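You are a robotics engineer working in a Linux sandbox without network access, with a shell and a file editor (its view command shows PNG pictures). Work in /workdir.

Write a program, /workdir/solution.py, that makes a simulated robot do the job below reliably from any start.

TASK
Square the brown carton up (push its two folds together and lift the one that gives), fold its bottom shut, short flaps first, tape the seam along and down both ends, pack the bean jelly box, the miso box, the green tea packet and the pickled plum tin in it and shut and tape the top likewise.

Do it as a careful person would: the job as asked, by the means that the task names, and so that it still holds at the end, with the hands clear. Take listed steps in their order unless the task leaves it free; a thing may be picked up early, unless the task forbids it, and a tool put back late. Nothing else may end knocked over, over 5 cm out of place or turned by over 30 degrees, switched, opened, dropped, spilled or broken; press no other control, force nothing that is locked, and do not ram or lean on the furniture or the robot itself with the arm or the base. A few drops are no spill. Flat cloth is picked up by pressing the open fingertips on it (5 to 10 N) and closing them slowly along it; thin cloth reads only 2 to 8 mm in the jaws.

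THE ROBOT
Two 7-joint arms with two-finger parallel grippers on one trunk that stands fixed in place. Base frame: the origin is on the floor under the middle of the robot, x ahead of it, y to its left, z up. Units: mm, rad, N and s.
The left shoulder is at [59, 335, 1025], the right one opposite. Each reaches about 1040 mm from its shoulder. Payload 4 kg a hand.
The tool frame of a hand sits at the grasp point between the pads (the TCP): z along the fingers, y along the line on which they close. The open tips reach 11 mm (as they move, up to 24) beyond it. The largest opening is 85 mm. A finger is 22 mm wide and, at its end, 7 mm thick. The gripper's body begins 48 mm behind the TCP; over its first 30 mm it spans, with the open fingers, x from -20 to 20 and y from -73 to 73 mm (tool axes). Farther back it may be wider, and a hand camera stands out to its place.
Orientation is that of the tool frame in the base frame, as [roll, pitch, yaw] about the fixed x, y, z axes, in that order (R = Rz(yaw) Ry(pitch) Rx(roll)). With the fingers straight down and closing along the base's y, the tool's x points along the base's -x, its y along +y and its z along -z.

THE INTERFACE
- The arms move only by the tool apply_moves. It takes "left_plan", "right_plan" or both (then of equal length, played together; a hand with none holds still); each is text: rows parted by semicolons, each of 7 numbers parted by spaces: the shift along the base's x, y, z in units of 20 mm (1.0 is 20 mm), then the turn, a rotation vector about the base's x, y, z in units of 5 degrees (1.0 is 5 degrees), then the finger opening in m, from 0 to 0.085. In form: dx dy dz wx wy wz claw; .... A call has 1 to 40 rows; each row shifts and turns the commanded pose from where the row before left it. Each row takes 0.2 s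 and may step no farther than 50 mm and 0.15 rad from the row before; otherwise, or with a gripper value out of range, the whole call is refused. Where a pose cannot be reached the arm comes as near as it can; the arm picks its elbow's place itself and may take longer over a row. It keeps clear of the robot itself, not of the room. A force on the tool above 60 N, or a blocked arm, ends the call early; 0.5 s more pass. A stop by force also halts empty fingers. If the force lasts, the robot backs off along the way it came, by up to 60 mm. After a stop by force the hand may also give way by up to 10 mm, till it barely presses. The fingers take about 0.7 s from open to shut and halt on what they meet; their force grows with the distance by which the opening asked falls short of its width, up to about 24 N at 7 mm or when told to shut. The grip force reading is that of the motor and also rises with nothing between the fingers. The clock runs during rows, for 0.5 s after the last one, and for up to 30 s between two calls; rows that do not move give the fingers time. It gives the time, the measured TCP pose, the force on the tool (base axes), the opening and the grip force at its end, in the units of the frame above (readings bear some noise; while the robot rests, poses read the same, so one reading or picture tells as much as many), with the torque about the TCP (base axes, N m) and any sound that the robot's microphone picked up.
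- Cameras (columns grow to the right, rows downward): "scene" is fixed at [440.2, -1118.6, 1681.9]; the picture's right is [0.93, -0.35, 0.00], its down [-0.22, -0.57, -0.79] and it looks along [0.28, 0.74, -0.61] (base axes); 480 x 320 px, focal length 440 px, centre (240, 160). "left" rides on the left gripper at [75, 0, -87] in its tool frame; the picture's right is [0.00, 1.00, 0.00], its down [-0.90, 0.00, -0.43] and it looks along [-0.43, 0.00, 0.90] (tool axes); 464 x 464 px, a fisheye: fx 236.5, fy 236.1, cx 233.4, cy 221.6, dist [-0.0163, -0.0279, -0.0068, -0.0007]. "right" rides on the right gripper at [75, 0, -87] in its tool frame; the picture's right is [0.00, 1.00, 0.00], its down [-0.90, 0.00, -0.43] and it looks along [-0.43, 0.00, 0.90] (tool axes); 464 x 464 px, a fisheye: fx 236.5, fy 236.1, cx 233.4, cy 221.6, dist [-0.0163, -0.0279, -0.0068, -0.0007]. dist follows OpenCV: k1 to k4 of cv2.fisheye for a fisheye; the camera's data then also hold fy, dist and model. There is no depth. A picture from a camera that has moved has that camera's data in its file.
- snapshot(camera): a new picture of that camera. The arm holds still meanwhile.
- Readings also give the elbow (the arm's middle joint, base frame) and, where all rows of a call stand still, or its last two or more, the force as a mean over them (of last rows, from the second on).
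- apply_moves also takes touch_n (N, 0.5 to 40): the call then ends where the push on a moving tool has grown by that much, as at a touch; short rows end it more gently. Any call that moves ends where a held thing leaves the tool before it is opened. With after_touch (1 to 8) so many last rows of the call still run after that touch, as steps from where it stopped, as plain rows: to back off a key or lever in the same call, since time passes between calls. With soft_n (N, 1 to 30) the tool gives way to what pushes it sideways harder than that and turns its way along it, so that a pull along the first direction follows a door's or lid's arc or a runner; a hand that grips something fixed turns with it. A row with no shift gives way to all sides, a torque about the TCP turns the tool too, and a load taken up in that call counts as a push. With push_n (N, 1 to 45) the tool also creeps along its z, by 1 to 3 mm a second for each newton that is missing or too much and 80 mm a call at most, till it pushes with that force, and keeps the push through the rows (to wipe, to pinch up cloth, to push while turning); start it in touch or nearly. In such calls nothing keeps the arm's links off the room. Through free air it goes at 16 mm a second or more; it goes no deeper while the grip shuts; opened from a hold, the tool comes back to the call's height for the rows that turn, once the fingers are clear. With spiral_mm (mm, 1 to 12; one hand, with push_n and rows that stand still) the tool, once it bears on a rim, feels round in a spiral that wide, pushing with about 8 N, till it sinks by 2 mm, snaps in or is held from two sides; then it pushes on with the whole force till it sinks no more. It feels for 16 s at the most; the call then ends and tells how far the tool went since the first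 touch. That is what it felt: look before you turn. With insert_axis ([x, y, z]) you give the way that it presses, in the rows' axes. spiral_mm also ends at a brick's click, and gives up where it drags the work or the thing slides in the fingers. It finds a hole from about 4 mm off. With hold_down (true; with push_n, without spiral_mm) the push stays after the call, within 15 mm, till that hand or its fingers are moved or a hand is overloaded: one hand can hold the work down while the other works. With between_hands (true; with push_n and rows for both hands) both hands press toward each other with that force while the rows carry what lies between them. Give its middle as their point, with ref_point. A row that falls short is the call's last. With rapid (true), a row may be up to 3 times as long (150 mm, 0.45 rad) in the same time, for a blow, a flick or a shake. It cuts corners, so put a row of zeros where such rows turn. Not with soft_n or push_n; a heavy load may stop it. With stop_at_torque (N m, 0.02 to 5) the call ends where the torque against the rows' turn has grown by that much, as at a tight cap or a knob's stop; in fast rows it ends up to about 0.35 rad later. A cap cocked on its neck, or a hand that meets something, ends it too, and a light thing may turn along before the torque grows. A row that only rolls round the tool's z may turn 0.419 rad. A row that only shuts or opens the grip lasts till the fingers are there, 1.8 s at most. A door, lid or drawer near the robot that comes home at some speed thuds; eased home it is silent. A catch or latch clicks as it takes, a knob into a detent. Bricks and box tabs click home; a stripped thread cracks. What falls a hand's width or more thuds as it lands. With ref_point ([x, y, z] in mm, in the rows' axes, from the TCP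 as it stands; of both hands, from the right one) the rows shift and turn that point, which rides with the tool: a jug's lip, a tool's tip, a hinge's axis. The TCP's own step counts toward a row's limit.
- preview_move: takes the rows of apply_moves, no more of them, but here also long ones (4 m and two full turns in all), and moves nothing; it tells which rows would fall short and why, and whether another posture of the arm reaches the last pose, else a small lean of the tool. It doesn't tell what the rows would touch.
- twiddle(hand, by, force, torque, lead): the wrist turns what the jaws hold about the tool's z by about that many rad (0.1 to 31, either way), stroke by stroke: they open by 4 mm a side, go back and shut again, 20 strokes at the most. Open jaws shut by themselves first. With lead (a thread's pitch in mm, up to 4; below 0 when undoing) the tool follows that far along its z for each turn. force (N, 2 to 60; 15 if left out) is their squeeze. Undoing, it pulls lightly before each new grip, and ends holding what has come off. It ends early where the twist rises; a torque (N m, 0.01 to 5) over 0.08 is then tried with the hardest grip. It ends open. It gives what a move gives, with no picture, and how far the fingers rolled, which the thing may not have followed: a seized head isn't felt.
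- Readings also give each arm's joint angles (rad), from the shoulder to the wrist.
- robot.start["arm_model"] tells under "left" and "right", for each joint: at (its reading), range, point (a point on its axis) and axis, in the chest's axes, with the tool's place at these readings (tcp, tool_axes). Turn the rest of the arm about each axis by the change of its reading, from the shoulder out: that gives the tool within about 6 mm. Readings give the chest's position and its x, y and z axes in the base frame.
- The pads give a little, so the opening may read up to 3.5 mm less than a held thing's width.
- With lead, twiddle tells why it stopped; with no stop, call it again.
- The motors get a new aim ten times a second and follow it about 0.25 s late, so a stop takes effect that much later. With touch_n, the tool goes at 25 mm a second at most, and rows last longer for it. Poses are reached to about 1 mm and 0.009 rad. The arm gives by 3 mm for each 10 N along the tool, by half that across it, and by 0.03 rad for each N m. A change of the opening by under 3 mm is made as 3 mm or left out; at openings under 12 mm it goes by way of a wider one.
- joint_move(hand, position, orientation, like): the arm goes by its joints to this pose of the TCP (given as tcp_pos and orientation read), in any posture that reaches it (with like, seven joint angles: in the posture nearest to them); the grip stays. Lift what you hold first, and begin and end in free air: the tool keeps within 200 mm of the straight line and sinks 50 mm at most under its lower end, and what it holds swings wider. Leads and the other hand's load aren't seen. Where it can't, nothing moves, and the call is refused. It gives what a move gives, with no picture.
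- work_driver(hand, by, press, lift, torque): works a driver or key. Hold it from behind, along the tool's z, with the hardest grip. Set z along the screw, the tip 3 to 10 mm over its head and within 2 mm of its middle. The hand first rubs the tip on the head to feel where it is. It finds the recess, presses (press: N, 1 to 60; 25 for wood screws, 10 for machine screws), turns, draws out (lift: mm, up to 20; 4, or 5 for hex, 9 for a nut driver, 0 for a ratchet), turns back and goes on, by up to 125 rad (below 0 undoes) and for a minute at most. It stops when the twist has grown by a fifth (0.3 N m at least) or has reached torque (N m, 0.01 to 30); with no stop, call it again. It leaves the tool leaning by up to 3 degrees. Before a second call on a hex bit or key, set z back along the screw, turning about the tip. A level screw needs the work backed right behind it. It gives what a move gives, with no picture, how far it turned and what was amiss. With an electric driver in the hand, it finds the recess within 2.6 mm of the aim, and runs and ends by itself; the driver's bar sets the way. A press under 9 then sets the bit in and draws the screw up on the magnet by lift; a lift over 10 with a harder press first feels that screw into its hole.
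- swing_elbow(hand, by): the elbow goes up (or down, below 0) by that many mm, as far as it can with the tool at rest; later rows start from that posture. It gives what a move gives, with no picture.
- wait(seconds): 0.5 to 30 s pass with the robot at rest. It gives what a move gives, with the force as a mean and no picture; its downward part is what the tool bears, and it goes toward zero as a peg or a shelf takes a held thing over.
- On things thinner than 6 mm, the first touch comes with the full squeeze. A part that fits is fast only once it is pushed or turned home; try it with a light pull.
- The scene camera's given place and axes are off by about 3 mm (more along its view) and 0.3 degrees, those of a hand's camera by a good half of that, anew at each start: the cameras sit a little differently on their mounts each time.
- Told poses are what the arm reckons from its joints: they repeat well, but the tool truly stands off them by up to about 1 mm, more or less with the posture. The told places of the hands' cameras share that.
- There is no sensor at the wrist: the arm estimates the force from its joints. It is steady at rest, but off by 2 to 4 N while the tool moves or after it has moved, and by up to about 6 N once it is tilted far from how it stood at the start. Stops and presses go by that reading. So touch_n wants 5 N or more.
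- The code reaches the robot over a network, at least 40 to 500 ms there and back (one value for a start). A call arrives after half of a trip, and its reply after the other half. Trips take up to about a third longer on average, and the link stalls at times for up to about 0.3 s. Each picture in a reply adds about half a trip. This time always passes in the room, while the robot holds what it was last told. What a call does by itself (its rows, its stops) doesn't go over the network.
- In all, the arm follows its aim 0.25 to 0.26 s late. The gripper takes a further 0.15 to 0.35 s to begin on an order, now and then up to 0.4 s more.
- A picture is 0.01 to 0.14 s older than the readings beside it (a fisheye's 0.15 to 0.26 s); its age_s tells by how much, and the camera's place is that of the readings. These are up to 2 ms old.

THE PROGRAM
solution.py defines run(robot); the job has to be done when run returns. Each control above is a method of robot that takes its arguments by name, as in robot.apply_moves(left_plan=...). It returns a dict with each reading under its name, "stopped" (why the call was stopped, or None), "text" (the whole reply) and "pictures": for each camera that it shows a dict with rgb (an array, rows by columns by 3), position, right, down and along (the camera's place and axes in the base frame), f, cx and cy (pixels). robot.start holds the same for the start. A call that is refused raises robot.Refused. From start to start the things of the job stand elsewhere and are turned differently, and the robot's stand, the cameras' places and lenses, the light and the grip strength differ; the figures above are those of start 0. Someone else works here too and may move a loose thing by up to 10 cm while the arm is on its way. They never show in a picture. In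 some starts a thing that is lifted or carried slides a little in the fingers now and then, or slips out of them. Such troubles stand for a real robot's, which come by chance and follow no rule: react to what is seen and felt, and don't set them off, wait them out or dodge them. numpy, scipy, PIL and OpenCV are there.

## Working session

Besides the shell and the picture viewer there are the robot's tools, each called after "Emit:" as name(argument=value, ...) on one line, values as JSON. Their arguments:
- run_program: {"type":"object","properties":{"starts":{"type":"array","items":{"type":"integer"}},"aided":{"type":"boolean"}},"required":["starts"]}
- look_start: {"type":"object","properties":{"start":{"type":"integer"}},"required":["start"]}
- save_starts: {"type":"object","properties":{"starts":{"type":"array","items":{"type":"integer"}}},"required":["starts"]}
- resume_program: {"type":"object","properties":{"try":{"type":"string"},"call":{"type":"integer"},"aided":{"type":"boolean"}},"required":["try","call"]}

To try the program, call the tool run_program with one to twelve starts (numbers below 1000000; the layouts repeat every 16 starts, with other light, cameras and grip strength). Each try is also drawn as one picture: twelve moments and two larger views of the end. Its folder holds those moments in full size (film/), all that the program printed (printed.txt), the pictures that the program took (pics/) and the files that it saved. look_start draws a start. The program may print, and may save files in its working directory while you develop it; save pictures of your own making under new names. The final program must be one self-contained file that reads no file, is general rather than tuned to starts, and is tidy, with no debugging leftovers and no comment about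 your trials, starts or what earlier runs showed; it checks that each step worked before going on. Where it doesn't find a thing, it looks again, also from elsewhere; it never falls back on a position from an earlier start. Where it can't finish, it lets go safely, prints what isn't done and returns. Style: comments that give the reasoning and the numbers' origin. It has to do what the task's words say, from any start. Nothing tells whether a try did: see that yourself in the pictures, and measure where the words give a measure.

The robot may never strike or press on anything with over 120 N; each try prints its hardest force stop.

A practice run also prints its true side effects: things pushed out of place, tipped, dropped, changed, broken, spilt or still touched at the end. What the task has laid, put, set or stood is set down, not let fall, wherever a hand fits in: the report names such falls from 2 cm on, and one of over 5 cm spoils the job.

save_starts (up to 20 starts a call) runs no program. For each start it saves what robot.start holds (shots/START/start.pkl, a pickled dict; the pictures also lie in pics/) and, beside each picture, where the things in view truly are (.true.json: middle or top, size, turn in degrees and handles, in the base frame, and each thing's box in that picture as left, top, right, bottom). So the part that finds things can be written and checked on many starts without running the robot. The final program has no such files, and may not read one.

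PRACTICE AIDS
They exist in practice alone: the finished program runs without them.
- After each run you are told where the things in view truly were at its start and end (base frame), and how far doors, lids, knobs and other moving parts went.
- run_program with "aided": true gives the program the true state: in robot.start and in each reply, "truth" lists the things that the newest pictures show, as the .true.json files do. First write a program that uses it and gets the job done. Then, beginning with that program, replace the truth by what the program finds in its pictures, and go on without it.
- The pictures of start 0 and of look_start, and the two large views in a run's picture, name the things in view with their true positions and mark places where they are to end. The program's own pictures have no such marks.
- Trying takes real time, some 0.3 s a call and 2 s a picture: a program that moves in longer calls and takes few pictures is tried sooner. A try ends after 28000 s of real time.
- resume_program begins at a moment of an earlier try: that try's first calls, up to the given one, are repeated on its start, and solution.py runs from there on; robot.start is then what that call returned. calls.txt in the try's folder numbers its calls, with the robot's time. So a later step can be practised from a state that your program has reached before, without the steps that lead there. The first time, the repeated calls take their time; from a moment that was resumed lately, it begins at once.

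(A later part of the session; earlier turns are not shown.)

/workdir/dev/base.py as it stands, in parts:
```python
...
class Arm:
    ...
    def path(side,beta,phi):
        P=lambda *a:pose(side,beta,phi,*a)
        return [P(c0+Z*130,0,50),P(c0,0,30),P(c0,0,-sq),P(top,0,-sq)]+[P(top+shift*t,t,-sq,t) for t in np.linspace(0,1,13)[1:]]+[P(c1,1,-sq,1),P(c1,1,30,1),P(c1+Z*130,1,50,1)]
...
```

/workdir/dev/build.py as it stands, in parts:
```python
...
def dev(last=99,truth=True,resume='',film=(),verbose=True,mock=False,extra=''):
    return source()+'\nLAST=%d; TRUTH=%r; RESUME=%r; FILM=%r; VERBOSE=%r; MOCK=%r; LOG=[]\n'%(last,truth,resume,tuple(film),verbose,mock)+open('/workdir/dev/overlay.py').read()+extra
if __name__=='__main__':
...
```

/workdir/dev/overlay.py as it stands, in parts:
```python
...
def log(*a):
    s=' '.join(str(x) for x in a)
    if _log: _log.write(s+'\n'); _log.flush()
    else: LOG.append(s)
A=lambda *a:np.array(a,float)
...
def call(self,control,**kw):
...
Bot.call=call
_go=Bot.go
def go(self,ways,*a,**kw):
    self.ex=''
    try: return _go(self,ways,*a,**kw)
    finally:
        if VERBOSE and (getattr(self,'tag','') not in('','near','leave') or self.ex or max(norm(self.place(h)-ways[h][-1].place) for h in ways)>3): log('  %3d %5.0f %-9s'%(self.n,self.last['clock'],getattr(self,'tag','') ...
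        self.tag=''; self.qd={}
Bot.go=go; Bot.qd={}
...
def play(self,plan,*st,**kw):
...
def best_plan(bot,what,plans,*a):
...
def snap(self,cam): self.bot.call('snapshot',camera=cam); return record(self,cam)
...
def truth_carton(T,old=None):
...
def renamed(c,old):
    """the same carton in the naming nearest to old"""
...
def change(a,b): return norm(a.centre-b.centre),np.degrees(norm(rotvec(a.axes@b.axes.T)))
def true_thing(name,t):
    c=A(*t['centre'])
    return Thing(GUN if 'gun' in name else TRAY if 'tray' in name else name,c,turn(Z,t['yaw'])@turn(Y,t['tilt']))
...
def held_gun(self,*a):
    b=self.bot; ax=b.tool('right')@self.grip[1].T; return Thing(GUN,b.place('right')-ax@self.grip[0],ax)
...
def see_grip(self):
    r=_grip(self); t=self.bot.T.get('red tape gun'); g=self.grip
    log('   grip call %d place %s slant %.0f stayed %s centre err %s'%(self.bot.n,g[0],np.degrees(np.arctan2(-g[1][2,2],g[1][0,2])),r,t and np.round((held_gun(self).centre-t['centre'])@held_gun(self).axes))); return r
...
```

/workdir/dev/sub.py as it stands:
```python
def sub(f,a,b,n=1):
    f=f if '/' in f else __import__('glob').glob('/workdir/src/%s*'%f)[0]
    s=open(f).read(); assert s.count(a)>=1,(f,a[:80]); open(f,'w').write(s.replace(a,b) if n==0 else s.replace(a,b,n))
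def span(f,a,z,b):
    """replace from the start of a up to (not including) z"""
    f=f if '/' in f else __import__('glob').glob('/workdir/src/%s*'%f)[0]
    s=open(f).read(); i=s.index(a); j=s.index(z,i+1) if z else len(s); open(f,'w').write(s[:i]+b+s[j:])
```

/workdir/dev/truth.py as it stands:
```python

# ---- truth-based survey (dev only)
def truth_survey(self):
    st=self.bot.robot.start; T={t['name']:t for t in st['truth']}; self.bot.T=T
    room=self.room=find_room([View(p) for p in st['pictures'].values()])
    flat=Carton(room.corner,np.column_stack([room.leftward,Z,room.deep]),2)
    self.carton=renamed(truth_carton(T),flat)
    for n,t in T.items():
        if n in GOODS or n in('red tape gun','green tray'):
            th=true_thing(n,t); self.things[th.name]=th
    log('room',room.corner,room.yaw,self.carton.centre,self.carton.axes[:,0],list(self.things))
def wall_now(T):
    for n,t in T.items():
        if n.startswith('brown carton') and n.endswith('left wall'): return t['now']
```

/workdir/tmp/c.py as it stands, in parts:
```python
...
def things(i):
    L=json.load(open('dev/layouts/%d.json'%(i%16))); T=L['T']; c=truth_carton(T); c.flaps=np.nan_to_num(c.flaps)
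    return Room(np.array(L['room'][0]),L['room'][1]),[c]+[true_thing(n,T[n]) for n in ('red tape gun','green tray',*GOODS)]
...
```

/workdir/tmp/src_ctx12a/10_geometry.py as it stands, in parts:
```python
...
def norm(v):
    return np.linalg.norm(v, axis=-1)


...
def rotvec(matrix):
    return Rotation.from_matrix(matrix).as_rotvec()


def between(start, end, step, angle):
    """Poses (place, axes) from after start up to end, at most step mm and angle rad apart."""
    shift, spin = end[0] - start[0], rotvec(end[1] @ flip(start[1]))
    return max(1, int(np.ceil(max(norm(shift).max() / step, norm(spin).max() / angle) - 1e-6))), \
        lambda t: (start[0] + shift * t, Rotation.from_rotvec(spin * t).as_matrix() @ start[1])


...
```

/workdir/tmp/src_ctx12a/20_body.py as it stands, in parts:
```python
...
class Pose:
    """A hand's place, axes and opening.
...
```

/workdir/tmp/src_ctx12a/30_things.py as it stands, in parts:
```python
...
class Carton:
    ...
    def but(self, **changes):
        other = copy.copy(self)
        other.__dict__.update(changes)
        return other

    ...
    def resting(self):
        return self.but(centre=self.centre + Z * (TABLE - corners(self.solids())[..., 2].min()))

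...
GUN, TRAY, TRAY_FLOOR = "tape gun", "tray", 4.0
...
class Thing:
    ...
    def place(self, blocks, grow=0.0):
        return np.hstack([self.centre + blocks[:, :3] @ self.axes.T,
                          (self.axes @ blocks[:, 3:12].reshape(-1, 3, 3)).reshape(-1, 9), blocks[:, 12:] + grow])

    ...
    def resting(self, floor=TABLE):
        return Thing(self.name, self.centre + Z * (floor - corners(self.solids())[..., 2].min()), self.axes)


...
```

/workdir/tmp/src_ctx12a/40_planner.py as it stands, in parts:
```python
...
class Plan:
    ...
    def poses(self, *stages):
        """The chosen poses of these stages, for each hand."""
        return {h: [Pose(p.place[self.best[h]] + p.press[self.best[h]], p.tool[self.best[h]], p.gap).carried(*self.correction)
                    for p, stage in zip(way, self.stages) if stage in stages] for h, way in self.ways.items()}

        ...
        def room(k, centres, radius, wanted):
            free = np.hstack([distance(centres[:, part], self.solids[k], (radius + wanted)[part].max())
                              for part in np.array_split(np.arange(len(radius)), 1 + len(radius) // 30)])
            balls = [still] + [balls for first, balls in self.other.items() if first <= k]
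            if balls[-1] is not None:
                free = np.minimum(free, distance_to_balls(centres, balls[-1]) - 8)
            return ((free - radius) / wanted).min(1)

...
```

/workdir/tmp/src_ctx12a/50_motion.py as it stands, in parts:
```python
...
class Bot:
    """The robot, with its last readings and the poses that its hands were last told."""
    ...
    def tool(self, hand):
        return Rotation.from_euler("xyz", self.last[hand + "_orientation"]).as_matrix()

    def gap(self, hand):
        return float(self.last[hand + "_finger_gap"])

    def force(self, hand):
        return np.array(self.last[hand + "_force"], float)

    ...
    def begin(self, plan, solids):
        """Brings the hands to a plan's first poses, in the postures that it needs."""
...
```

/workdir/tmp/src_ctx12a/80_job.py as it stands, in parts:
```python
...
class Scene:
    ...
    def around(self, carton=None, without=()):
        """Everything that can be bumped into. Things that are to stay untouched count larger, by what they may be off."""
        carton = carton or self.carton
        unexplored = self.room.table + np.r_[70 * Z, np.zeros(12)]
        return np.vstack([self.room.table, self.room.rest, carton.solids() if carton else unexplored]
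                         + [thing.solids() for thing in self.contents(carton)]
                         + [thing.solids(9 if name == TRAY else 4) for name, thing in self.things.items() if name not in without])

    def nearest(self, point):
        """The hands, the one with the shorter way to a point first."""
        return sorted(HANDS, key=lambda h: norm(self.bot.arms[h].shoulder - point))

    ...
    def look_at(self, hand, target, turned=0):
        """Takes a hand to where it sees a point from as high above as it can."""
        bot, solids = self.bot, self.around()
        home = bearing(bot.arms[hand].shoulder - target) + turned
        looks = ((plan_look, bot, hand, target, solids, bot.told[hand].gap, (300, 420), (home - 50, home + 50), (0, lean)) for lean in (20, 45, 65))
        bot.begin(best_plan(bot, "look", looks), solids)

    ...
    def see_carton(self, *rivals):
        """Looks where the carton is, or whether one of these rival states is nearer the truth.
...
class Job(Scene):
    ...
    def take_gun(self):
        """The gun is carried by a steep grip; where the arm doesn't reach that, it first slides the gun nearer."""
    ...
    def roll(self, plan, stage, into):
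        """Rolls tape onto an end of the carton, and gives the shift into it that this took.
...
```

```bash
cd /workdir; cat >> dev/truth.py <<'EOF'
def truth_now(self,ok):
    b=self.bot; T={t['name']:t for t in b.last.get('truth',[])}
    for cam in ('scene','right','left'):
        if ok(T): break
        b.call('snapshot',camera=cam); T.update({t['name']:t for t in b.last.get('truth',[])})
    return T
def t_carton(self,*rivals):
    T=truth_now(self,lambda T:truth_carton(T) is not None); c=truth_carton(T)
    if c is not None:
        c=renamed(c,self.carton); d=change(c,self.carton)
        if d[0]>6 or d[1]>3: log('   carton moved %s %.0fdeg skew %.1f'%(np.round((c.centre-self.carton.centre)@c.axes),d[1],c.skew))
        self.true_flaps=c.flaps; self.carton=c.but(flaps=self.carton.flaps).resting()
    return True
def t_flaps(self,walls):
    names=('front','left','back','right'); self.bot.call('snapshot',camera=self.nearest(self.carton.centre)[0]); t_carton(self)
    f=self.carton.flaps.copy(); f[1,walls]=self.true_flaps[1,walls]; self.carton=self.carton.but(flaps=f); log('   flaps',f[1],'skew %.1f'%self.carton.skew); return f[1,walls].min()
def t_thing(self,name,hand):
    n={GUN:'red tape gun',TRAY:'green tray'}.get(name,name); T=truth_now(self,lambda T:n in T)
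    if n in T: self.things[name]=true_thing(n,T[n])
    return True
def t_survey(self):
    truth_survey(self); room=self.room
    if GUN not in self.things:
        c,self.carton=self.carton,None; self.look_at('right',room.corner+room.deep*180-room.leftward*950); self.carton=c; t_thing(self,GUN,'right')
def use_truth():
    Job.survey,Job.see_carton,Job.see_flaps,Job.see_thing=t_survey,t_carton,t_flaps,t_thing
EOF
python3 - <<'EOF'
import sys; sys.path.insert(0,'/workdir/dev')
from sub import sub
sub('/workdir/dev/overlay.py','''for h in ways),self.ex[:130])
''','''for h in ways),drift(self),self.ex.replace('heard: ','').replace(', ',' ')[:130])
''')
sub('/workdir/dev/overlay.py','''_go=Bot.go
''','''_go=Bot.go
def drift(b):
    now={t['name']:A(*t['centre']) for t in b.last.get('truth',[]) if t['name'].endswith(' wall')}; old=getattr(b,'walls',{}); c=b.job.carton
    d=[now[n]-old[n] for n in now if n in old]; b.walls=now
    fl=[int(t['now']) for t in b.last.get('truth',[]) if 'flap' in t['name'] and 3<t.get('now',0)<89] if b.tag in('fold','edge') else ''
    return (' C%s'%np.round(max(d,key=norm)@c.axes).astype(int) if d and c and b.k in(5,6,7,15,16,17) and max(map(norm,d))>2.5 else '')+(' fl%s'%fl if fl else '')
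''')
EOF
cat dev/truth.py > tmp/x_tape.py; cat >> tmp/x_tape.py <<'EOF'
use_truth()
def true_roller(self):
    t=next((t for t in self.bot.last.get('truth',[]) if t['name']=='red tape gun'),None)
    if not t: return ''
    d=(A(*t['handles'][0])-t['centre'])@self.carton.axes
    return 'tilt%d sw%.0f y%.0f'%(t['tilt'],np.degrees(np.arcsin(d[1]/norm(d))),((t['centre']-self.carton.centre)@self.carton.axes)[1])
def tape_x(self):
    global VERBOSE
    if not self.grip: self.take_gun()
    bot=self.bot; rnd=np.random.default_rng(int(bot.last['clock']*10))
    gives=list(rnd.permutation([3,5,8,11]))
    for n,give in enumerate(gives):
        self.see_carton(); solids,far=self.around(),self.carton.axes[:,0]
        if n: self.holding=self.folds['left'].poses('spread')['left'][-1]
        for _ in range(2):
            plan=best_plan(bot,'tape the seam',[(plan_tape,self.carton,self.grip,self.holding,solids)],0.45)
            if n: bot.go({'left':[plan.poses('start')['left'][0]+Z*40,plan.poses('start')['left'][0]]})
            bot.begin(plan,solids)
            if self.see_grip(): break
        VERBOSE=False
        try: self.roll(plan,'up',-far)
        except Trouble as e: log('up',e)
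        on=plan.poses('on')['right']; out=[]
        def step(pose,tag):
            since=len(bot.heard); bot.go({'right':[pose]},step=6,angle=.05); e=bot.place('right')-bot.told['right'].place
            out.append('%s:%.0f%s%s'%(tag,e[2],''.join(w[0].upper() for w in bot.heard[since:]),'g' if bot.gap('right')>23.3 else '')); return e[2]
        for p in on[:3]: step(p,'c')
        extra=-10+give+1.5
        def along(poses):
            nonlocal extra
            for p in poses:
                extra=np.clip(extra+0.8*(give-step(p-Z*extra,'')),-14,8)
        along(on[3:]); out.append('['+true_roller(self)+']')
        bot.play(plan,'make way',only='left',step=12); bot.play(plan,'brace',only='left',step=6)
        al=plan.poses('along')['right']; along(al[1:7]); out.append('['+true_roller(self)+']')
        for p in al[7:]: step(p,'n')
        since=len(bot.heard)
        try:
            shift=self.roll(plan,'down',far); bot.play(plan,'cut',shift=shift,step=4,angle=.03)
        except Trouble as e: out.append('NODOWN')
        log('TAPE give',give,' '.join(out),'down',''.join(w[0].upper() for w in bot.heard[since:]))
        bot.play(plan,'leave',step=10); bot.play(plan,'let go'); VERBOSE=True; snap(self,'left'); bot.trail=[]
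Job.tape=tape_x
def fine(self,plan,*st,**kw):
    if st==('fold',) and 'only' not in kw and self.k==5:
        (h,way),=plan.poses('fold').items(); out=[]
        for p in way:
            global VERBOSE; VERBOSE=False; self.go({h:[p]},**kw); VERBOSE=True; self.tag='fold'; e=(self.place(h)-p.place)@self.job.carton.axes
            out.append('%d,%d%s'%(e[0],e[2],drift(self).replace(' ','')))
        self.tag=''; log('   crease tilt %.0f lean %.0f roll %d'%(-2+30*plan.draws[0][plan.best[h]],-50+100*plan.draws[1][plan.best[h]],90*int(4*plan.draws[2][plan.best[h]])),' '.join(out)); return False
    return play(self,plan,*st,**kw)
Bot.play=fine
EOF
python3 dev/build.py --last 7 --extra tmp/x_tape.py
```

```text
(no output)
```

Emit:
run_program(starts=[406,407,412,413], aided=true)

```text
start 406: the program ran to its end; ended at 105 s after 11 calls; force stops 0; side effects: none; picture: runs/067_start406/film.png
truly, at the start (base frame, mm): bean jelly box middle [728.0, 142.0, 758.0], turned -92.0 degrees; brown carton inside top [625.0, -87.0, 818.0], turned -100.0 degrees; miso box middle [651.0, 184.0, 764.0], turned -92.0 degrees; green tea packet middle [569.0, 187.0, 762.0], turned -92.0 degrees; pickled plum tin middle [604.0, 90.0, 765.0], turned -92.0 degrees; brown carton back bottom flap middle [555.0, -227.0, 751.0], turned to 0.0 degrees (shut 90.0, open 0.0); green tray middle [646.0, 144.0, 747.0], turned -92.0 degrees; brown carton back wall middle [642.0, -243.0, 751.0], turned to 178.0 degrees (shut 90.0, open 0.0); brown carton right wall middle [636.0, -277.0, 744.0], turned to 2.0 degrees (shut 90.0, open 0.0); brown carton front bottom flap middle [581.0, -79.0, 742.0], turned to 0.0 degrees (shut 90.0, open 0.0); brown carton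 left bottom flap middle [592.0, -46.0, 748.0], turned to 0.0 degrees (shut 90.0, open 0.0); brown carton back top flap middle [730.0, -258.0, 751.0], turned to 0.0 degrees (shut 90.0, open 0.0); brown carton left wall middle [675.0, -61.0, 748.0], turned to 2.0 degrees (shut 90.0, open 0.0); red tape gun middle [688.0, -453.0, 769.0], turned -4.0 degrees; brown carton front top flap middle [756.0, -111.0, 742.0], turned to 0.0 degrees (shut 90.0, open 0.0); brown carton left top flap middle [759.0, -76.0, 748.0], turned to 0.0 degrees (shut 90.0, open 0.0)
truly, at the end (base frame, mm): bean jelly box middle [728.0, 142.0, 758.0], turned -92.0 degrees; brown carton inside top [505.0, -90.0, 818.0], turned -93.0 degrees; miso box middle [651.0, 184.0, 764.0], turned -92.0 degrees; green tea packet middle [569.0, 187.0, 762.0], turned -92.0 degrees; pickled plum tin middle [604.0, 90.0, 765.0], turned -92.0 degrees; brown carton front top flap middle [638.0, -97.0, 742.0], turned to -0.0 degrees (shut 90.0, open 0.0); brown carton left top flap middle [636.0, -62.0, 748.0], turned to 0.0 degrees (shut 90.0, open 0.0); brown carton back top flap middle [630.0, -247.0, 751.0], turned to 0.5 degrees (shut 90.0, open 0.0); brown carton left wall middle [551.0, -57.0, 748.0], turned to 2.0 degrees (shut 90.0, open 0.0); brown carton back wall middle [541.0, -242.0, 751.0], turned to 178.0 degrees (shut 90.0, open 0.0); brown carton right wall middle [539.0, -277.0, 744.0], turned to 2.0 degrees (shut 90.0, open 0.0); brown carton front bottom flap middle [461.0, -87.0, 742.0], turned to 0.0 degrees (shut 90.0, open 0.0); brown carton left bottom flap middle [467.0, -52.0, 748.0], turned to 0.0 degrees (shut 90.0, open 0.0); brown carton back bottom flap middle [452.0, -237.0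, 751.0], turned to 0.0 degrees (shut 90.0, open 0.0); green tray middle [646.0, 144.0, 747.0], turned -92.0 degrees; red tape gun middle [688.0, -453.0, 769.0], turned -4.0 degrees
truly, parts that move: brown carton back bottom flap turns from 90 (shut) to 0 (open) degrees: 0 at the start, 0 to 0 on the way, 0 at the end; brown carton back wall turns from 90 (shut) to 0 (open) degrees: 178 at the start, 178 to 178 on the way, 178 at the end; brown carton right wall turns from 90 (shut) to 0 (open) degrees: 2 at the start, 2 to 2 on the way, 2 at the end; brown carton front bottom flap turns from 90 (shut) to 0 (open) degrees: 0 at the start, 0 to 0 on the way, 0 at the end; brown carton left bottom flap turns from 90 (shut) to 0 (open) degrees: 0 at the start, 0 to 0 on the way, 0 at the end; brown carton back top flap turns from 90 (shut) to 0 (open) degrees: 0 at the start, 0 to 0.5 on the way, 0.5 at the end; brown carton left wall turns from 90 (shut) to 0 (open) degrees: 2 at the start, 2 to 2 on the way, 2 at the end; brown carton front top flap turns from 90 (shut) to 0 (open) degrees: 0 at the start, 0 to 0 on the way, -0 at the end

start 407: the program ran to its end; ended at 649 s after 248 calls; force stops 0; side effects: none; picture: runs/067_start407/film.png
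truly, at the start (base frame, mm): bean jelly box middle [564.0, 171.0, 758.0], turned 100.0 degrees; brown carton inside top [635.0, -105.0, 818.0], turned -90.0 degrees; miso box middle [648.0, 145.0, 764.0], turned 100.0 degrees; green tea packet middle [729.0, 158.0, 762.0], turned 100.0 degrees; pickled plum tin middle [675.0, 247.0, 765.0], turned 100.0 degrees; brown carton back bottom flap middle [591.0, -255.0, 751.0], turned to 0.0 degrees (shut 90.0, open 0.0); brown carton front bottom flap middle [591.0, -105.0, 742.0], turned to 0.0 degrees (shut 90.0, open 0.0); brown carton left bottom flap middle [595.0, -70.0, 748.0], turned to 0.0 degrees (shut 90.0, open 0.0); brown carton back wall middle [680.0, -255.0, 751.0], turned to 178.0 degrees (shut 90.0, open 0.0); brown carton left wall middle [680.0, -70.0, 748.0], turned to 2.0 degrees (shut 90.0, open 0.0); green tray middle [645.0, 185.0, 747.0], turned 100.0 degrees; brown carton back top flap middle [769.0, -255.0, 751.0], turned to 0.0 degrees (shut 90.0, open 0.0); brown carton front top flap middle [769.0, -105.0, 742.0], turned to 0.0 degrees (shut 90.0, open 0.0); brown carton left top flap middle [765.0, -70.0, 748.0], turned to 0.0 degrees (shut 90.0, open 0.0)
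truly, at the end (base frame, mm): brown carton middle [472.0, -79.0, 866.0], turned -39.0 degrees; bean jelly box middle [564.0, 171.0, 758.0], turned 100.0 degrees; brown carton inside top [520.0, -20.0, 911.0], turned -39.0 degrees; miso box middle [648.0, 145.0, 764.0], turned 100.0 degrees; green tea packet middle [729.0, 158.0, 762.0], turned 100.0 degrees; pickled plum tin middle [675.0, 247.0, 765.0], turned 100.0 degrees; red tape gun middle [717.0, -491.0, 769.0], turned 0.0 degrees; brown carton left bottom flap middle [463.0, 26.0, 913.0], turned to 89.9 degrees (shut 90.0, open 0.0); brown carton back bottom flap middle [545.0, 10.0, 917.0], turned to 90.2 degrees (shut 90.0, open 0.0); brown carton left wall middle [434.0, 51.0, 866.0], turned to 89.6 degrees (shut 90.0, open 0.0); brown carton back wall middle [569.0, 39.0, 866.0], turned to 90.4 degrees (shut 90.0, open 0.0); brown carton front bottom flap middle [496.0, -50.0, 918.0], turned to 89.1 degrees (shut 90.0, open 0.0); brown carton right bottom flap middle [578.0, -67.0, 913.0], turned to 89.9 degrees (shut 90.0, open 0.0); yellow t-shirt middle [885.0, -708.0, 772.0], its own corners (two of the hem, then the upper outer ends) [[879.0, -629.0, 741.0], [888.0, -702.0, 741.0], [786.0, -757.0, 741.0], [961.0, -654.0, 741.0]], the middle of its top edge [861.0, -792.0, 745.0], 20% lying open; brown carton back top flap middle [569.0, 39.0, 778.0], turned to 0.2 degrees (shut 90.0, open 0.0); brown carton right wall middle [607.0, -91.0, 866.0], turned to 89.6 degrees (shut 90.0, open 0.0)
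truly, parts that move: brown carton back bottom flap turns from 90 (shut) to 0 (open) degrees: 0 at the start, 0 to 90.6 on the way, 90.2 at the end; brown carton front bottom flap turns from 90 (shut) to 0 (open) degrees: 0 at the start, 0 to 90.3 on the way, 89.1 at the end; brown carton left bottom flap turns from 90 (shut) to 0 (open) degrees: 0 at the start, 0 to 115.2 on the way, 89.9 at the end; brown carton back wall turns from 90 (shut) to 0 (open) degrees: 178 at the start, 45 to 178 on the way, 90.4 at the end; brown carton left wall turns from 90 (shut) to 0 (open) degrees: 2 at the start, 2 to 135 on the way, 89.6 at the end; brown carton back top flap turns from 90 (shut) to 0 (open) degrees: 0 at the start, -1.1 to 2.4 on the way, 0.2 at the end; brown carton front top flap turns from 90 (shut) to 0 (open) degrees: 0 at the start, -0.4 to 2.8 on the way, 1.3 at the end; brown carton left top flap turns from 90 (shut) to 0 (open) degrees: 0 at the start, 0 to 0 on the way, -0 at the end

start 412: the program ran to its end; ended at 328 s after 104 calls; force stops 0; side effects: none; picture: runs/067_start412/film.png
truly, at the start (base frame, mm): bean jelly box middle [600.0, -434.0, 758.0], turned -138.0 degrees; brown carton inside top [362.0, -600.0, 818.0], turned -161.0 degrees; miso box middle [578.0, -349.0, 764.0], turned -138.0 degrees; green tea packet middle [523.0, -288.0, 762.0], turned -138.0 degrees; pickled plum tin middle [477.0, -380.0, 765.0], turned -138.0 degrees; brown carton left bottom flap middle [382.0, -550.0, 748.0], turned to 0.0 degrees (shut 90.0, open 0.0); brown carton front bottom flap middle [347.0, -558.0, 742.0], turned to 0.0 degrees (shut 90.0, open 0.0); brown carton left wall middle [410.0, -630.0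, 748.0], turned to 2.0 degrees (shut 90.0, open 0.0); brown carton back bottom flap middle [206.0, -607.0, 751.0], turned to 0.0 degrees (shut 90.0, open 0.0); brown carton back wall middle [235.0, -691.0, 751.0], turned to 178.0 degrees (shut 90.0, open 0.0); brown carton right bottom flap middle [174.0, -622.0, 744.0], turned to -0.0 degrees (shut 90.0, open 0.0); brown carton left top flap middle [438.0, -710.0, 748.0], turned to 0.0 degrees (shut 90.0, open 0.0); green tray middle [545.0, -373.0, 747.0], turned -138.0 degrees; brown carton front top flap middle [406.0, -726.0, 742.0], turned to 0.0 degrees (shut 90.0, open 0.0); brown carton back top flap middle [264.0, -775.0, 751.0], turned to 0.0 degrees (shut 90.0, open 0.0)
truly, at the end (base frame, mm): brown carton middle [388.0, -500.0, 866.0], turned 160.0 degrees; bean jelly box middle [600.0, -434.0, 758.0], turned -138.0 degrees; brown carton inside top [362.0, -572.0, 911.0], turned 160.0 degrees; miso box middle [578.0, -349.0, 764.0], turned -138.0 degrees; green tea packet middle [523.0, -288.0, 762.0], turned -138.0 degrees; pickled plum tin middle [477.0, -380.0, 765.0], turned -138.0 degrees; brown carton right bottom flap middle [287.0, -547.0, 927.0], turned to 68.9 degrees (shut 90.0, open 0.0); brown carton back bottom flap middle [329.0, -643.0, 955.0], turned to -0.6 degrees (shut 90.0, open 0.0); brown carton front bottom flap middle [388.0, -500.0, 955.0], turned to -0.2 degrees (shut 90.0, open 0.0); brown carton right wall middle [254.0, -533.0, 866.0], turned to 87.4 degrees (shut 90.0, open 0.0); brown carton back wall middle [330.0, -642.0, 866.0], turned to 92.6 degrees (shut 90.0, open 0.0); brown carton left bottom flap middle [431.0, -596.0, 926.0], turned to 70.0 degrees (shut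 90.0, open 0.0); brown carton right top flap middle [254.0, -533.0, 782.0], turned to -0.1 degrees (shut 90.0, open 0.0); brown carton left wall middle [464.0, -610.0, 866.0], turned to 87.4 degrees (shut 90.0, open 0.0); brown carton back top flap middle [330.0, -642.0, 778.0], turned to 1.2 degrees (shut 90.0, open 0.0); brown carton front top flap middle [388.0, -501.0, 778.0], turned to 1.0 degrees (shut 90.0, open 0.0)
truly, parts that move: brown carton left bottom flap turns from 90 (shut) to 0 (open) degrees: 0 at the start, -0.3 to 117.7 on the way, 70 at the end; brown carton front bottom flap turns from 90 (shut) to 0 (open) degrees: 0 at the start, -0.3 to 0.4 on the way, -0.2 at the end; brown carton left wall turns from 90 (shut) to 0 (open) degrees: 2 at the start, 2 to 135.1 on the way, 87.4 at the end; brown carton back bottom flap turns from 90 (shut) to 0 (open) degrees: 0 at the start, -0.6 to 0 on the way, -0.6 at the end; brown carton back wall turns from 90 (shut) to 0 (open) degrees: 178 at the start, 45 to 178 on the way, 92.6 at the end; brown carton right bottom flap turns from 90 (shut) to 0 (open) degrees: -0 at the start, -0.2 to 116.2 on the way, 68.9 at the end; brown carton left top flap turns from 90 (shut) to 0 (open) degrees: 0 at the start, 0 to 0 on the way, -0 at the end; brown carton front top flap turns from 90 (shut) to 0 (open) degrees: 0 at the start, 0 to 1.3 on the way, 1 at the end

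start 413: the program ran to its end; ended at 745 s after 265 calls; force stops 0; side effects: none; picture: runs/067_start413/film.png
truly, at the start (base frame, mm): brown carton middle [626.0, 336.0, 742.0], turned -45.0 degrees; bean jelly box middle [489.0, 560.0, 758.0], turned -45.0 degrees; brown carton inside top [594.0, 304.0, 818.0], turned -45.0 degrees; miso box middle [406.0, 533.0, 764.0], turned -45.0 degrees; green tea packet middle [348.0, 475.0, 762.0], turned -45.0 degrees; pickled plum tin middle [443.0, 434.0, 765.0], turned -45.0 degrees; green tray middle [431.0, 502.0, 747.0], turned -45.0 degrees; tea towel middle [539.0, 727.0, 757.0], its own corners [[476.0, 845.0, 741.0], [522.0, 759.0, 741.0], [527.0, 585.0, 741.0], [652.0, 761.0, 741.0]], 30% lying open; brown carton left wall middle [601.0, 361.0, 748.0], turned to 2.0 degrees (shut 90.0, open 0.0); brown carton left bottom flap middle [541.0, 301.0, 748.0], turned to 0.0 degrees (shut 90.0, open 0.0); brown carton left top flap middle [661.0, 421.0, 748.0], turned to 0.0 degrees (shut 90.0, open 0.0); brown carton front bottom flap middle [563.0, 273.0, 742.0], turned to 0.0 degrees (shut 90.0, open 0.0); brown carton front top flap middle [689.0, 399.0, 742.0], turned to 0.0 degrees (shut 90.0, open 0.0)
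truly, at the end (base frame, mm): brown carton middle [534.0, 168.0, 866.0], turned -26.0 degrees; bean jelly box middle [489.0, 560.0, 758.0], turned -45.0 degrees; brown carton inside top [568.0, 236.0, 911.0], turned -26.0 degrees; miso box middle [406.0, 533.0, 764.0], turned -45.0 degrees; green tea packet middle [348.0, 475.0, 762.0], turned -45.0 degrees; red tape gun middle [922.0, 87.0, 769.0], turned 45.0 degrees; brown carton back bottom flap middle [590.0, 269.0, 917.0], turned to 90.3 degrees (shut 90.0, open 0.0); brown carton left bottom flap middle [504.0, 267.0, 913.0], turned to 90.0 degrees (shut 90.0, open 0.0); brown carton right wall middle [671.0, 186.0, 866.0], turned to 87.9 degrees (shut 90.0, open 0.0); brown carton front bottom flap middle [551.0, 202.0, 917.0], turned to 90.2 degrees (shut 90.0, open 0.0); brown carton right top flap middle [671.0, 185.0, 782.0], turned to 0.0 degrees (shut 90.0, open 0.0); brown carton right bottom flap middle [637.0, 204.0, 913.0], turned to 90.0 degrees (shut 90.0, open 0.0); brown carton back wall middle [607.0, 303.0, 866.0], turned to 92.1 degrees (shut 90.0, open 0.0); brown carton left wall middle [471.0, 285.0, 866.0], turned to 87.9 degrees (shut 90.0, open 0.0); brown carton front top flap middle [534.0, 167.0, 778.0], turned to -0.7 degrees (shut 90.0, open 0.0); brown carton back top flap middle [607.0, 302.0, 778.0], turned to 1.2 degrees (shut 90.0, open 0.0)
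truly, parts that move: brown carton left wall turns from 90 (shut) to 0 (open) degrees: 2 at the start, 2 to 135 on the way, 87.9 at the end; brown carton left bottom flap turns from 90 (shut) to 0 (open) degrees: 0 at the start, 0 to 116.7 on the way, 90 at the end; brown carton left top flap turns from 90 (shut) to 0 (open) degrees: 0 at the start, 0 to 0 on the way, -0 at the end; brown carton front bottom flap turns from 90 (shut) to 0 (open) degrees: 0 at the start, -0.5 to 90.5 on the way, 90.2 at the end; brown carton front top flap turns from 90 (shut) to 0 (open) degrees: 0 at the start, -1.2 to 2.1 on the way, -0.7 at the end; brown carton right bottom flap turns from 90 (shut) to 0 (open) degrees: -0 at the start, -0.1 to 108.4 on the way, 90 at the end; brown carton back bottom flap turns from 90 (shut) to 0 (open) degrees: 0 at the start, 0 to 90.3 on the way, 90.3 at the end; brown carton back wall turns from 90 (shut) to 0 (open) degrees: 178 at the start, 45 to 178 on the way, 92.1 at the end
```

```bash
cd /workdir; F(){ sed -E 's/[0-9.>-]*>[0-9.>-]*//g' | cut -c1-${1:-230}; }; cat runs/067_start406/log.txt | F | tail -12; for s in 407 412 413; do echo "## $s"; grep -E "TAPE|crease tilt|FAIL|crack|C\[|why|flaps \[|CRASH" runs/067_start$s/log.txt | F 300; done
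```

```text
      why: -1.46 l low5 [ 7 -3  8] s30
FAILED 2 square the carton call 10 NoWay("the hands can't get at both folds") 
PRINT As I went to square the carton: the hands can't get at both folds.
== 2 square the carton  call 10  t=90 AGAIN
 PLAN FAIL square the carton ['', '', '']
      why: -1.44 l low5 [ 7 -3  8] s30
      why: -1.37 l low5 [-7 -3  8] s30 ; 0.05 l ease low5[ 0.5  0.8  0.   1.8 -1.   0.   0.5]
      why: -1.43 l low5 [-7  3  8] s30 ; 0.63 l ease crack9[-0.   0.9 -0.6  1.7  0.5  0.2  2.4]
FAILED 2 square the carton call 11 NoWay("the hands can't get at both folds") 
PRINT As I went to square the carton: the hands can't get at both folds.
PRINT Not done: square the carton; stand the carton bottom up; put it in place; fold the bottom's short flaps and a long one; fold its last flap; tape the bottom.
== END call 11 t=105 {'rip': 0, 'snap': 0}
## 407
   13    64 crack     L e[ 1  5 -1] F[ 0  4 -2] g0 R e[ 0 -3  2] F[ 1 -5  0] g38  
   crease tilt 7 lean 15 roll 90 1,8 0,8 0,8 0,5 0,3 0,2 0,1C[-3-30] 0,1C[1-60] 0,0 0,1 0,0
   flaps [ 0.  69.1  0.   0. ] skew 88.4
   crease tilt 4 lean -30 roll 90 -1,7fl[69] -1,7fl[10,69] 0,7fl[23,69] 0,4fl[35,69] 0,3fl[47,69] 0,2fl[60,69] 0,1fl[73,69] 0,1fl[85,69] 0,1fl[69] 0,1fl[69] 0,0fl[69]
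   flaps [ 0.  69.1  0.  68.4] skew 90.2
  105   308 turn      L e[ 3 -2  8] F[2 0 7] g0  C[-2 -3  0] 
      why: 0.68 r ease along32[ 0.1  0.1 -0.6  2.1 -1.5 -0.3 -1.1] ; 0.92 apart cut again53 [ -7 -55 -63]-[ 62 -66  70]
TAPE give 5 c:2 c:1 c:2 :4R :6g :7g :7g :3 [tilt80 sw10 y-12] :4S :1 :1 :2 :2 :1 [tilt76 sw24 y-18] n:-0 n:-0 n:-0 n:0 NODOWN down 
  177   457           L e[ 1 -1 13] F[-3  2 16] g64  C[4 3 0] 
FAILED 7 tape the bottom call 178 Stopped('an arm was stopped on its way: stopped (left hand): the arm was blocked; the commanded pose is now the measured one') 
TAPE give 3 c:0 c:1 c:1 :2 :5R :4g :3g :3g [tilt88 sw-1 y-1] :1 :-0 :1 :2g :2g :1RRg [tilt88 sw1 y-2] n:-1Rg n:1R n:1 n:4g down RRR
 PLAN FAIL tape the seam ['']
      why: -3.38 apart make way19 [  0 -18 -64]-[112 -27  60] ; 0.42 r along42 link7 s7 ; 0.85 r ease on16[-0.3  0.1 -1.   2.1 -1.4 -0.1 -1.2]
FAILED 7 tape the bottom call 231 NoWay('no way to tape the seam') 
 PLAN FAIL tape the seam ['']
      why: -3.40 apart on16 [   0    0 -130]-[46  7 51] ; 0.46 r along42 link7 s7 ; 0.85 r ease on16[-0.3  0.1 -1.   2.1 -1.4 -0.1 -1.2]
FAILED 7 tape the bottom call 231 NoWay('no way to tape the seam') 
 PLAN FAIL tape the seam ['']
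      why: -3.44 apart make way19 [  0  18 -64]-[88 -1 80] ; 0.52 r along42 link7 s7 ; 0.53 r ease along31[-0.1  0.1 -1.   2.1 -1.5 -0.2 -1.3]
FAILED 7 tape the bottom call 231 NoWay('no way to tape the seam') 
  232   607           L e[-2  0 -2] F[ 0 -3  0] g0  C[-132   15    0] 
## 412
 PLAN FAIL square the carton ['-11.76', '-34.58', '-24.04']
      why: -4.43 l ease let go31[ 0.9  1.8  0.4 -0.7 -0.8  1.   1.5] ; -1.69 l raise25 [  6  10 -16] s15 ; -0.74 l reach crack12
      why: -3.35 l ease crack8[ 1.1  1.9 -0.2 -0.5 -0.3  0.8  1.8] ; -2.03 l raise25 [  0 -18 -64] s15 ; -1.14 l reach raise20
      why: -2.05 l ease raise23[ 1.   1.9  0.3 -0.3 -1.   0.7  1.8] ; -2.05 l raise23 [  0   0 -64] s15 ; -0.94 l reach crack12
   26    97 crack     L e[ 6  5 -3] F[6 5 0] g0 R e[-2 -2  1] F[-6 -5  4] g38  
   crease tilt 16 lean -24 roll 90 0,7 0,7fl[11] 0,7fl[24] 0,3fl[39] 0,1fl[49] 0,1fl[61] 0,0fl[74] 0,1fl[86] 0,0 0,0 0,0
   flaps [ 0.  70.1  0.  -0. ] skew 91.4
   crease tilt 10 lean 1 roll 270 2,9C[300]fl[70] 2,9fl[14,70] 1,2C[-9015]fl[38,70] 0,2C[40-6]fl[44,70] 1,1C[4-1-6]fl[52,70] 0,1C[3-1-3]fl[63,70] 0,0fl[74,70] 0,0fl[87,70] 0,1fl[70] 0,0fl[70] 0,0fl[70]
   flaps [ 0.  70.1  0.  68.9] skew 92.6
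 PLAN FAIL move the carton ['', 'reach', 'reach', 'reach']
      why: -1.00 apart near2 link7-link0 ; -0.48 l reach start0 ; -0.29 l set11 link3 s7
      why: left reach 0 ; right reach 446
      why: left reach 0 ; right reach 450 drag5 261 b[-7 16  7] s13
      why: left reach 0 ; right reach 410 drag5 237 b[-7 16  7] s19
FAILED 5 fold the bottom's short flaps and a long one call 102 NoWay('no way to move the carton') 
 PLAN FAIL move the carton ['', 'reach', 'reach', 'reach']
      why: -0.48 l reach start0 ; -0.45 apart drag5 link7-link0 ; -0.29 l set11 link3 s7
      why: left reach 0 ; right reach 447
      why: left reach 0 ; right reach 457
      why: left reach 0 ; right reach 412
FAILED 5 fold the bottom's short flaps and a long one call 104 NoWay('no way to move the carton') 
 PLAN FAIL move the carton ['-6.33', 'reach', 'reach', 'reach']
      why: -1.63 l ease leave14[ 1.6  1.2 -2.1 -0.2  3.   1.3 -1.1] ; -1.12 apart drag4 link7-link0 ; -0.95 l reach start0
      why: left reach 0 ; right reach 445
      why: left reach 0 ; right reach 455 drag5 261 b[-7 16  7] s13
      why: left reach 0 ; right reach 388
FAILED 5 fold the bottom's short flaps and a long one call 104 NoWay('no way to move the carton') 
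 PLAN FAIL move the carton ['', 'reach', 'reach', 'reach']
      why: -0.52 apart near3 link7-link0 ; -0.48 l reach start0 ; -0.29 l set11 link3 s7
      why: left reach 0 ; right reach 449
      why: left reach 0 ; right reach 443
      why: left reach 0 ; right reach 412
FAILED 5 fold the bottom's short flaps and a long one call 104 NoWay('no way to move the carton') 
## 413
   10    46 crack     L e[-4  3 -1] F[-4  4  0] g0 R e[ 3 -4  1] F[ 6 -3  3] g36  
      why: 0.47 l reach start0 ; 0.49 l still fold6 link7
   crease tilt -2 lean 44 roll 0 0,9 1,9fl[11] 0,10fl[22] 0,7fl[36] 0,3fl[49] 0,2fl[62] 0,1fl[74] 0,1fl[87] 0,0 0,0
   flaps [ 0.  64.2  0.   0. ] skew 90.8
   crease tilt 11 lean -8 roll 270 1,7C[-404]fl[8,64] 0,6fl[18,64] 1,4fl[31,64] 0,3fl[40,64] 0,2fl[50,64] 0,1fl[62,64] 0,0C[3-20]fl[74,64] 0,1C[0-40]fl[86,64] 0,1fl[64] 0,0fl[64] 0,0fl[64]
   flaps [ 0.  64.2  0.  69.6] skew 92.6
   94   286 drag+set  R e[ 1 -1  0] F[ 4 -1  0] g4 L e[1 0 0] F[-1  0  2] g4  C[-1  8  1] 
  105   340 catch+spa L e[0 0 1] F[-2 -2  3] g86  C[9 1 0] 
TAPE give 5 c:0 c:0 c:0 :2 :5RR :5R :5R :5R [tilt92 sw-2 y-4] :5R :5R :4R :4R :3R :3R [tilt91 sw-2 y-4] n:-2R n:-0 n:1 n:1 down RRRS
  183   524           L e[ 2  0 13] F[ 3  0 19] g63  C[2 2 0] 
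FAILED 7 tape the bottom call 184 Stopped('an arm was stopped on its way: stopped (right hand): the arm was blocked; the commanded pose is now the measured one') 
FAILED 7 tape the bottom call 185 Stopped('an arm was stopped on its way: stopped (right hand): the arm was blocked; the commanded pose is now the measured one') 
TAPE give 11 c:1 c:0 c:0 :0 :-0 :1 :2 :2 [tilt91 sw-1 y-3] :4R :10 :10R :10R :9R :8R [tilt91 sw-0 y-3] n:2R n:2 n:2 n:10R down RR
 PLAN FAIL tape the seam ['']
      why: -2.68 apart on17 [ -42   15 -110]-[66  7 52]
FAILED 7 tape the bottom call 242 NoWay('no way to tape the seam') 
 PLAN FAIL tape the seam ['']
      why: -2.62 apart on22 [ -42   15 -110]-[66  7 52]
FAILED 7 tape the bottom call 242 NoWay('no way to tape the seam') 
  243   689           L e[ 1 -3  1] F[-1 -1 -2] g0  C[-91   5   0] 
```

```bash
cd /workdir; cat dev/truth.py > tmp/x_tape2.py; cat >> tmp/x_tape2.py <<'EOF'
use_truth()
def gun_state(self):
    b=self.bot; t=next((t for t in b.last.get('truth',[]) if t['name']=='red tape gun'),None); C=self.carton.axes
    e=(b.place('right')-b.told['right'].place)@C; s='e%s F%s T%s g%.1f r%s'%(np.round(e).astype(int),np.round(b.force('right')@C).astype(int),np.round(A(*b.last['right_wrist_torque'])@C,1),b.gap('right'),np.round(np.degrees(rotvec(b.tool('right')@b.told['right'].tool.T))@C,1))
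    if t:
        d=(A(*t['handles'][0])-t['centre'])@C; h=held_gun(self); U=h.axes[:,0]@C
        s+=' | tilt%d lean%.0f(%.0f) sw%.0f cen%s err%s'%(t['tilt'],np.degrees(np.arctan2(-d[0],d[2])),np.degrees(np.arctan2(U[0],-U[2])),np.degrees(np.arcsin(d[1]/norm(d))),np.round((t['centre']-self.carton.centre)@C).astype(int),np.round((t['centre']-h.centre)@h.axes).astype(int))
    return s
def tape_x(self):
    global VERBOSE
    if not self.grip: self.take_gun()
    bot=self.bot; self.see_carton(); solids,far=self.around(),self.carton.axes[:,0]
    for _ in range(2):
        plan=best_plan(bot,'tape the seam',[(plan_tape,self.carton,self.grip,self.holding,solids)],0.45)
        bot.begin(plan,solids)
        if self.see_grip(): break
    log('first/middle/last',[round(lo+(hi-lo)*plan.draws[k][plan.best['right']]) for k,(lo,hi) in enumerate(((-25,8),(0,40),(54,59)))],'grip force',bot.last['right_finger_force'])
    VERBOSE=False; log('start',gun_state(self))
    try: self.roll(plan,'up',-far)
    except Trouble as e: log('up',e)
    log('up',gun_state(self)); snap(self,'right')
    on=plan.poses('on')['right']; on=on[:4]+[Pose(*between((a.place,a.tool),(b.place,b.tool),1,1)[1](t),0) for a,b in zip(on[3:],on[4:]) for t in (.5,1)]
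    for k,p in enumerate(on):
        since=len(bot.heard); bot.go({'right':[p]},step=6,angle=.05); log(k,bot.n,bot.heard[since:],gun_state(self))
        if k in(3,5,7,11): snap(self,'right'); snap(self,'left')
Job.tape=tape_x
EOF
python3 dev/build.py --last 7 --resume 67_407 7 --extra tmp/x_tape2.py; grep -A8 "^== 7" runs/067_start407/log.txt | head -12 | cut -c1-150
```

```text
067_start407 call 112
== 7 tape the bottom  call 112  t=328
 plan take the tape gun =1.00 1.00 1s ['r az-180 ln30']
  116   340 hover     R e[1 1 0] F[1 0 0] g51  
  117   343 on        R e[1 0 0] F[2 0 0] g51  
  119   349 up        R e[1 0 0] F[ 1  1 -6] g22  
   grip call 120 place [-48.  -18.   -0.1] slant 51 stayed False centre err [-3. -0. -2.]
 plan tape the seam =0.63 0.57>0.63 6s ['r az-155 ln58', 'l az85 ln42']
      why: 0.68 r ease along32[ 0.1  0.1 -0.6  2.1 -1.5 -0.3 -1.1] ; 0.92 apart cut again53 [ -7 -55 -63]-[ 62 -66  70]
   grip call 129 place [-47.5 -18.   -5.2] slant 50 stayed True centre err [-4.  0.  1.]
--
== 7 tape the bottom  call 178  t=459 AGAIN
   carton moved [ 9. 30. -0.] 0deg skew 90.5
```

Emit:
resume_program(try="067_start407", call=112, aided=true)

```text
start 407: the program ran to its end; ended at 407 s after 45 calls; force stops 0; side effects: carton back bottom is still touched; carton front bottom is still touched; tape gun is still touched; picture: runs/068_start407/film.png
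truly, at the start (base frame, mm): bean jelly box middle [564.0, 171.0, 758.0], turned 100.0 degrees; brown carton inside top [635.0, -105.0, 818.0], turned -90.0 degrees; miso box middle [648.0, 145.0, 764.0], turned 100.0 degrees; green tea packet middle [729.0, 158.0, 762.0], turned 100.0 degrees; pickled plum tin middle [675.0, 247.0, 765.0], turned 100.0 degrees; brown carton back bottom flap middle [591.0, -255.0, 751.0], turned to 0.0 degrees (shut 90.0, open 0.0); brown carton front bottom flap middle [591.0, -105.0, 742.0], turned to 0.0 degrees (shut 90.0, open 0.0); brown carton left bottom flap middle [595.0, -70.0, 748.0], turned to 0.0 degrees (shut 90.0, open 0.0); brown carton back wall middle [680.0, -255.0, 751.0], turned to 178.0 degrees (shut 90.0, open 0.0); brown carton left wall middle [680.0, -70.0, 748.0], turned to 2.0 degrees (shut 90.0, open 0.0); green tray middle [645.0, 185.0, 747.0], turned 100.0 degrees; brown carton back top flap middle [769.0, -255.0, 751.0], turned to 0.0 degrees (shut 90.0, open 0.0); brown carton front top flap middle [769.0, -105.0, 742.0], turned to 0.0 degrees (shut 90.0, open 0.0); brown carton left top flap middle [765.0, -70.0, 748.0], turned to 0.0 degrees (shut 90.0, open 0.0)
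truly, at the end (base frame, mm): brown carton middle [557.0, -169.0, 866.0], turned -41.0 degrees; brown carton inside top [608.0, -111.0, 911.0], turned -41.0 degrees; miso box middle [648.0, 145.0, 764.0], turned 100.0 degrees; green tea packet middle [729.0, 158.0, 762.0], turned 100.0 degrees; brown carton left bottom flap middle [553.0, -64.0, 913.0], turned to 90.0 degrees (shut 90.0, open 0.0); brown carton front bottom flap middle [582.0, -140.0, 917.0], turned to 90.3 degrees (shut 90.0, open 0.0); brown carton back bottom flap middle [635.0, -84.0, 917.0], turned to 90.3 degrees (shut 90.0, open 0.0); red tape gun middle [632.0, -139.0, 1080.0], turned -52.0 degrees; brown carton left wall middle [524.0, -38.0, 866.0], turned to 89.2 degrees (shut 90.0, open 0.0); brown carton back wall middle [660.0, -55.0, 866.0], turned to 90.8 degrees (shut 90.0, open 0.0); brown carton right bottom flap middle [664.0, -160.0, 913.0], turned to 90.0 degrees (shut 90.0, open 0.0); brown carton left top flap middle [524.0, -38.0, 781.0], turned to -0.0 degrees (shut 90.0, open 0.0); brown carton right wall middle [692.0, -186.0, 866.0], turned to 89.2 degrees (shut 90.0, open 0.0); brown carton front top flap middle [558.0, -168.0, 778.0], turned to 2.4 degrees (shut 90.0, open 0.0); brown carton back top flap middle [660.0, -55.0, 778.0], turned to -0.7 degrees (shut 90.0, open 0.0); brown carton right top flap middle [692.0, -186.0, 781.0], turned to 0.0 degrees (shut 90.0, open 0.0)
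truly, parts that move: brown carton back bottom flap turns from 90 (shut) to 0 (open) degrees: 0 at the start, 0 to 90.6 on the way, 90.3 at the end; brown carton front bottom flap turns from 90 (shut) to 0 (open) degrees: 0 at the start, 0 to 90.3 on the way, 90.3 at the end; brown carton left bottom flap turns from 90 (shut) to 0 (open) degrees: 0 at the start, 0 to 115.2 on the way, 90 at the end; brown carton back wall turns from 90 (shut) to 0 (open) degrees: 178 at the start, 45 to 178 on the way, 90.8 at the end; brown carton left wall turns from 90 (shut) to 0 (open) degrees: 2 at the start, 2 to 135 on the way, 89.2 at the end; brown carton back top flap turns from 90 (shut) to 0 (open) degrees: 0 at the start, -0.9 to 2.4 on the way, -0.7 at the end; brown carton front top flap turns from 90 (shut) to 0 (open) degrees: 0 at the start, -0.4 to 2.8 on the way, 2.4 at the end; brown carton left top flap turns from 90 (shut) to 0 (open) degrees: 0 at the start, 0 to 0 on the way, -0 at the end
```

```bash
cd /workdir; d=$(ls -d runs/068*); cut -c1-220 $d/log.txt
```

```text
== 7 tape the bottom  call 112  t=328
 plan take the tape gun =1.00 1.00 1s ['r az-180 ln30']
  116   339 hover     R e[0 0 0] F[1 0 0] g51  
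  117   342 on        R e[1 0 0] F[ 1  0 -1] g51  
  119   348 up        R e[0 0 1] F[ 1  1 -5] g22  
   grip call 120 place [-47.6 -18.    0.1] slant 49 stayed False centre err [-3.  0. -2.]
 plan tape the seam =0.77 0.77 2s ['r az-161 ln60', 'l az79 ln46']
   grip call 130 place [-47.6 -18.   -3.6] slant 48 stayed True centre err [-3.  1.  1.]
first/middle/last [-9, 18, 59] grip force 21.1
start e[0 0 0] F[-1  1 -4] T[-0.1 -0.4 -0.2] g22.1 r[ 0.  -0.2 -0. ] | tilt90 lean2(-9) sw0 cen[221  -3 138] err[ 3 -1 -1]
up e[ 5 -2  1] F[ 5  1 -6] T[-0.1 -1.3 -0. ] g22.7 r[-0.  -1.9 -0.3] | tilt89 lean5(-7) sw0 cen[189  -4 177] err[ 3  1 -1]
0 138 [] e[ 2 -1  1] F[ 2  0 -3] T[-0.1 -0.9  0. ] g22.7 r[-0.1 -0.7 -0. ] | tilt89 lean4(-8) sw1 cen[192  -3 186] err[ 3  1 -1]
1 139 [] e[ 0 -1  0] F[ 0  0 -6] T[ 0.  -0.4 -0.1] g22.1 r[-0.   0.1 -0.2] | tilt90 lean4(-7) sw0 cen[186  -3 193] err[ 3 -1 -1]
2 140 ['rip'] e[ 0 -1  1] F[ 2  1 -3] T[ 0.2 -0.7 -0.1] g22.1 r[ 0.3 -0.8 -0. ] | tilt90 lean7(-4) sw0 cen[177  -3 196] err[ 3  0 -1]
3 141 [] e[ 5 -1  7] F[6 2 4] T[ 0.1 -1.3 -0. ] g22.1 r[ 0.7 -2.  -0.4] | tilt90 lean11(-0) sw-0 cen[167  -3 199] err[ 4  0 -1]
4 144 [] e[5 0 7] F[8 2 5] T[ 0.1 -1.5 -0. ] g23.0 r[ 1.1 -2.7 -0.7] | tilt90 lean17(3) sw-1 cen[155  -3 203] err[ 3  2 -1]
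5 145 [] e[5 0 7] F[7 3 4] T[ 0.2 -1.5 -0.1] g25.3 r[ 0.9 -2.8 -0.4] | tilt88 lean22(6) sw1 cen[142  -3 206] err[2 5 0]
6 148 [] e[ 4 -1  6] F[6 2 4] T[ 0.1 -1.5 -0.1] g28.2 r[ 0.6 -2.5 -0.3] | tilt86 lean27(9) sw0 cen[126  -4 208] err[ 1  7 -1]
7 149 [] e[ 3 -1  4] F[7 2 3] T[-0.2 -1.6 -0. ] g30.1 r[ 0.5 -2.4 -0.1] | tilt83 lean32(11) sw1 cen[111  -4 209] err[1 9 0]
8 152 [] e[-1  0  8] F[2 1 8] T[-0.2 -1.  -0.1] g27.5 r[ 0.2 -1.3 -0. ] | tilt83 lean32(13) sw3 cen[ 87  -5 214] err[0 8 1]
9 153 [] e[-1  0  8] F[3 2 9] T[-0.3 -0.7  0.1] g25.0 r[ 0.6 -1.5  0.1] | tilt84 lean32(16) sw4 cen[ 68  -5 214] err[1 5 2]
10 154 [] e[-1  0  7] F[2 2 8] T[-0.1 -0.7  0.2] g25.0 r[ 0.5 -1.4  0.1] | tilt83 lean33(18) sw4 cen[ 51  -4 213] err[2 4 2]
11 155 [] e[-2  0  6] F[2 2 8] T[-0.2 -0.8  0. ] g25.0 r[ 0.6 -1.4  0.3] | tilt83 lean35(20) sw4 cen[ 36  -5 213] err[1 4 2]
PRINT The carton is packed, and taped shut at both ends.
== END call 157 t=407 {'rip': 4, 'snap': 0}
```

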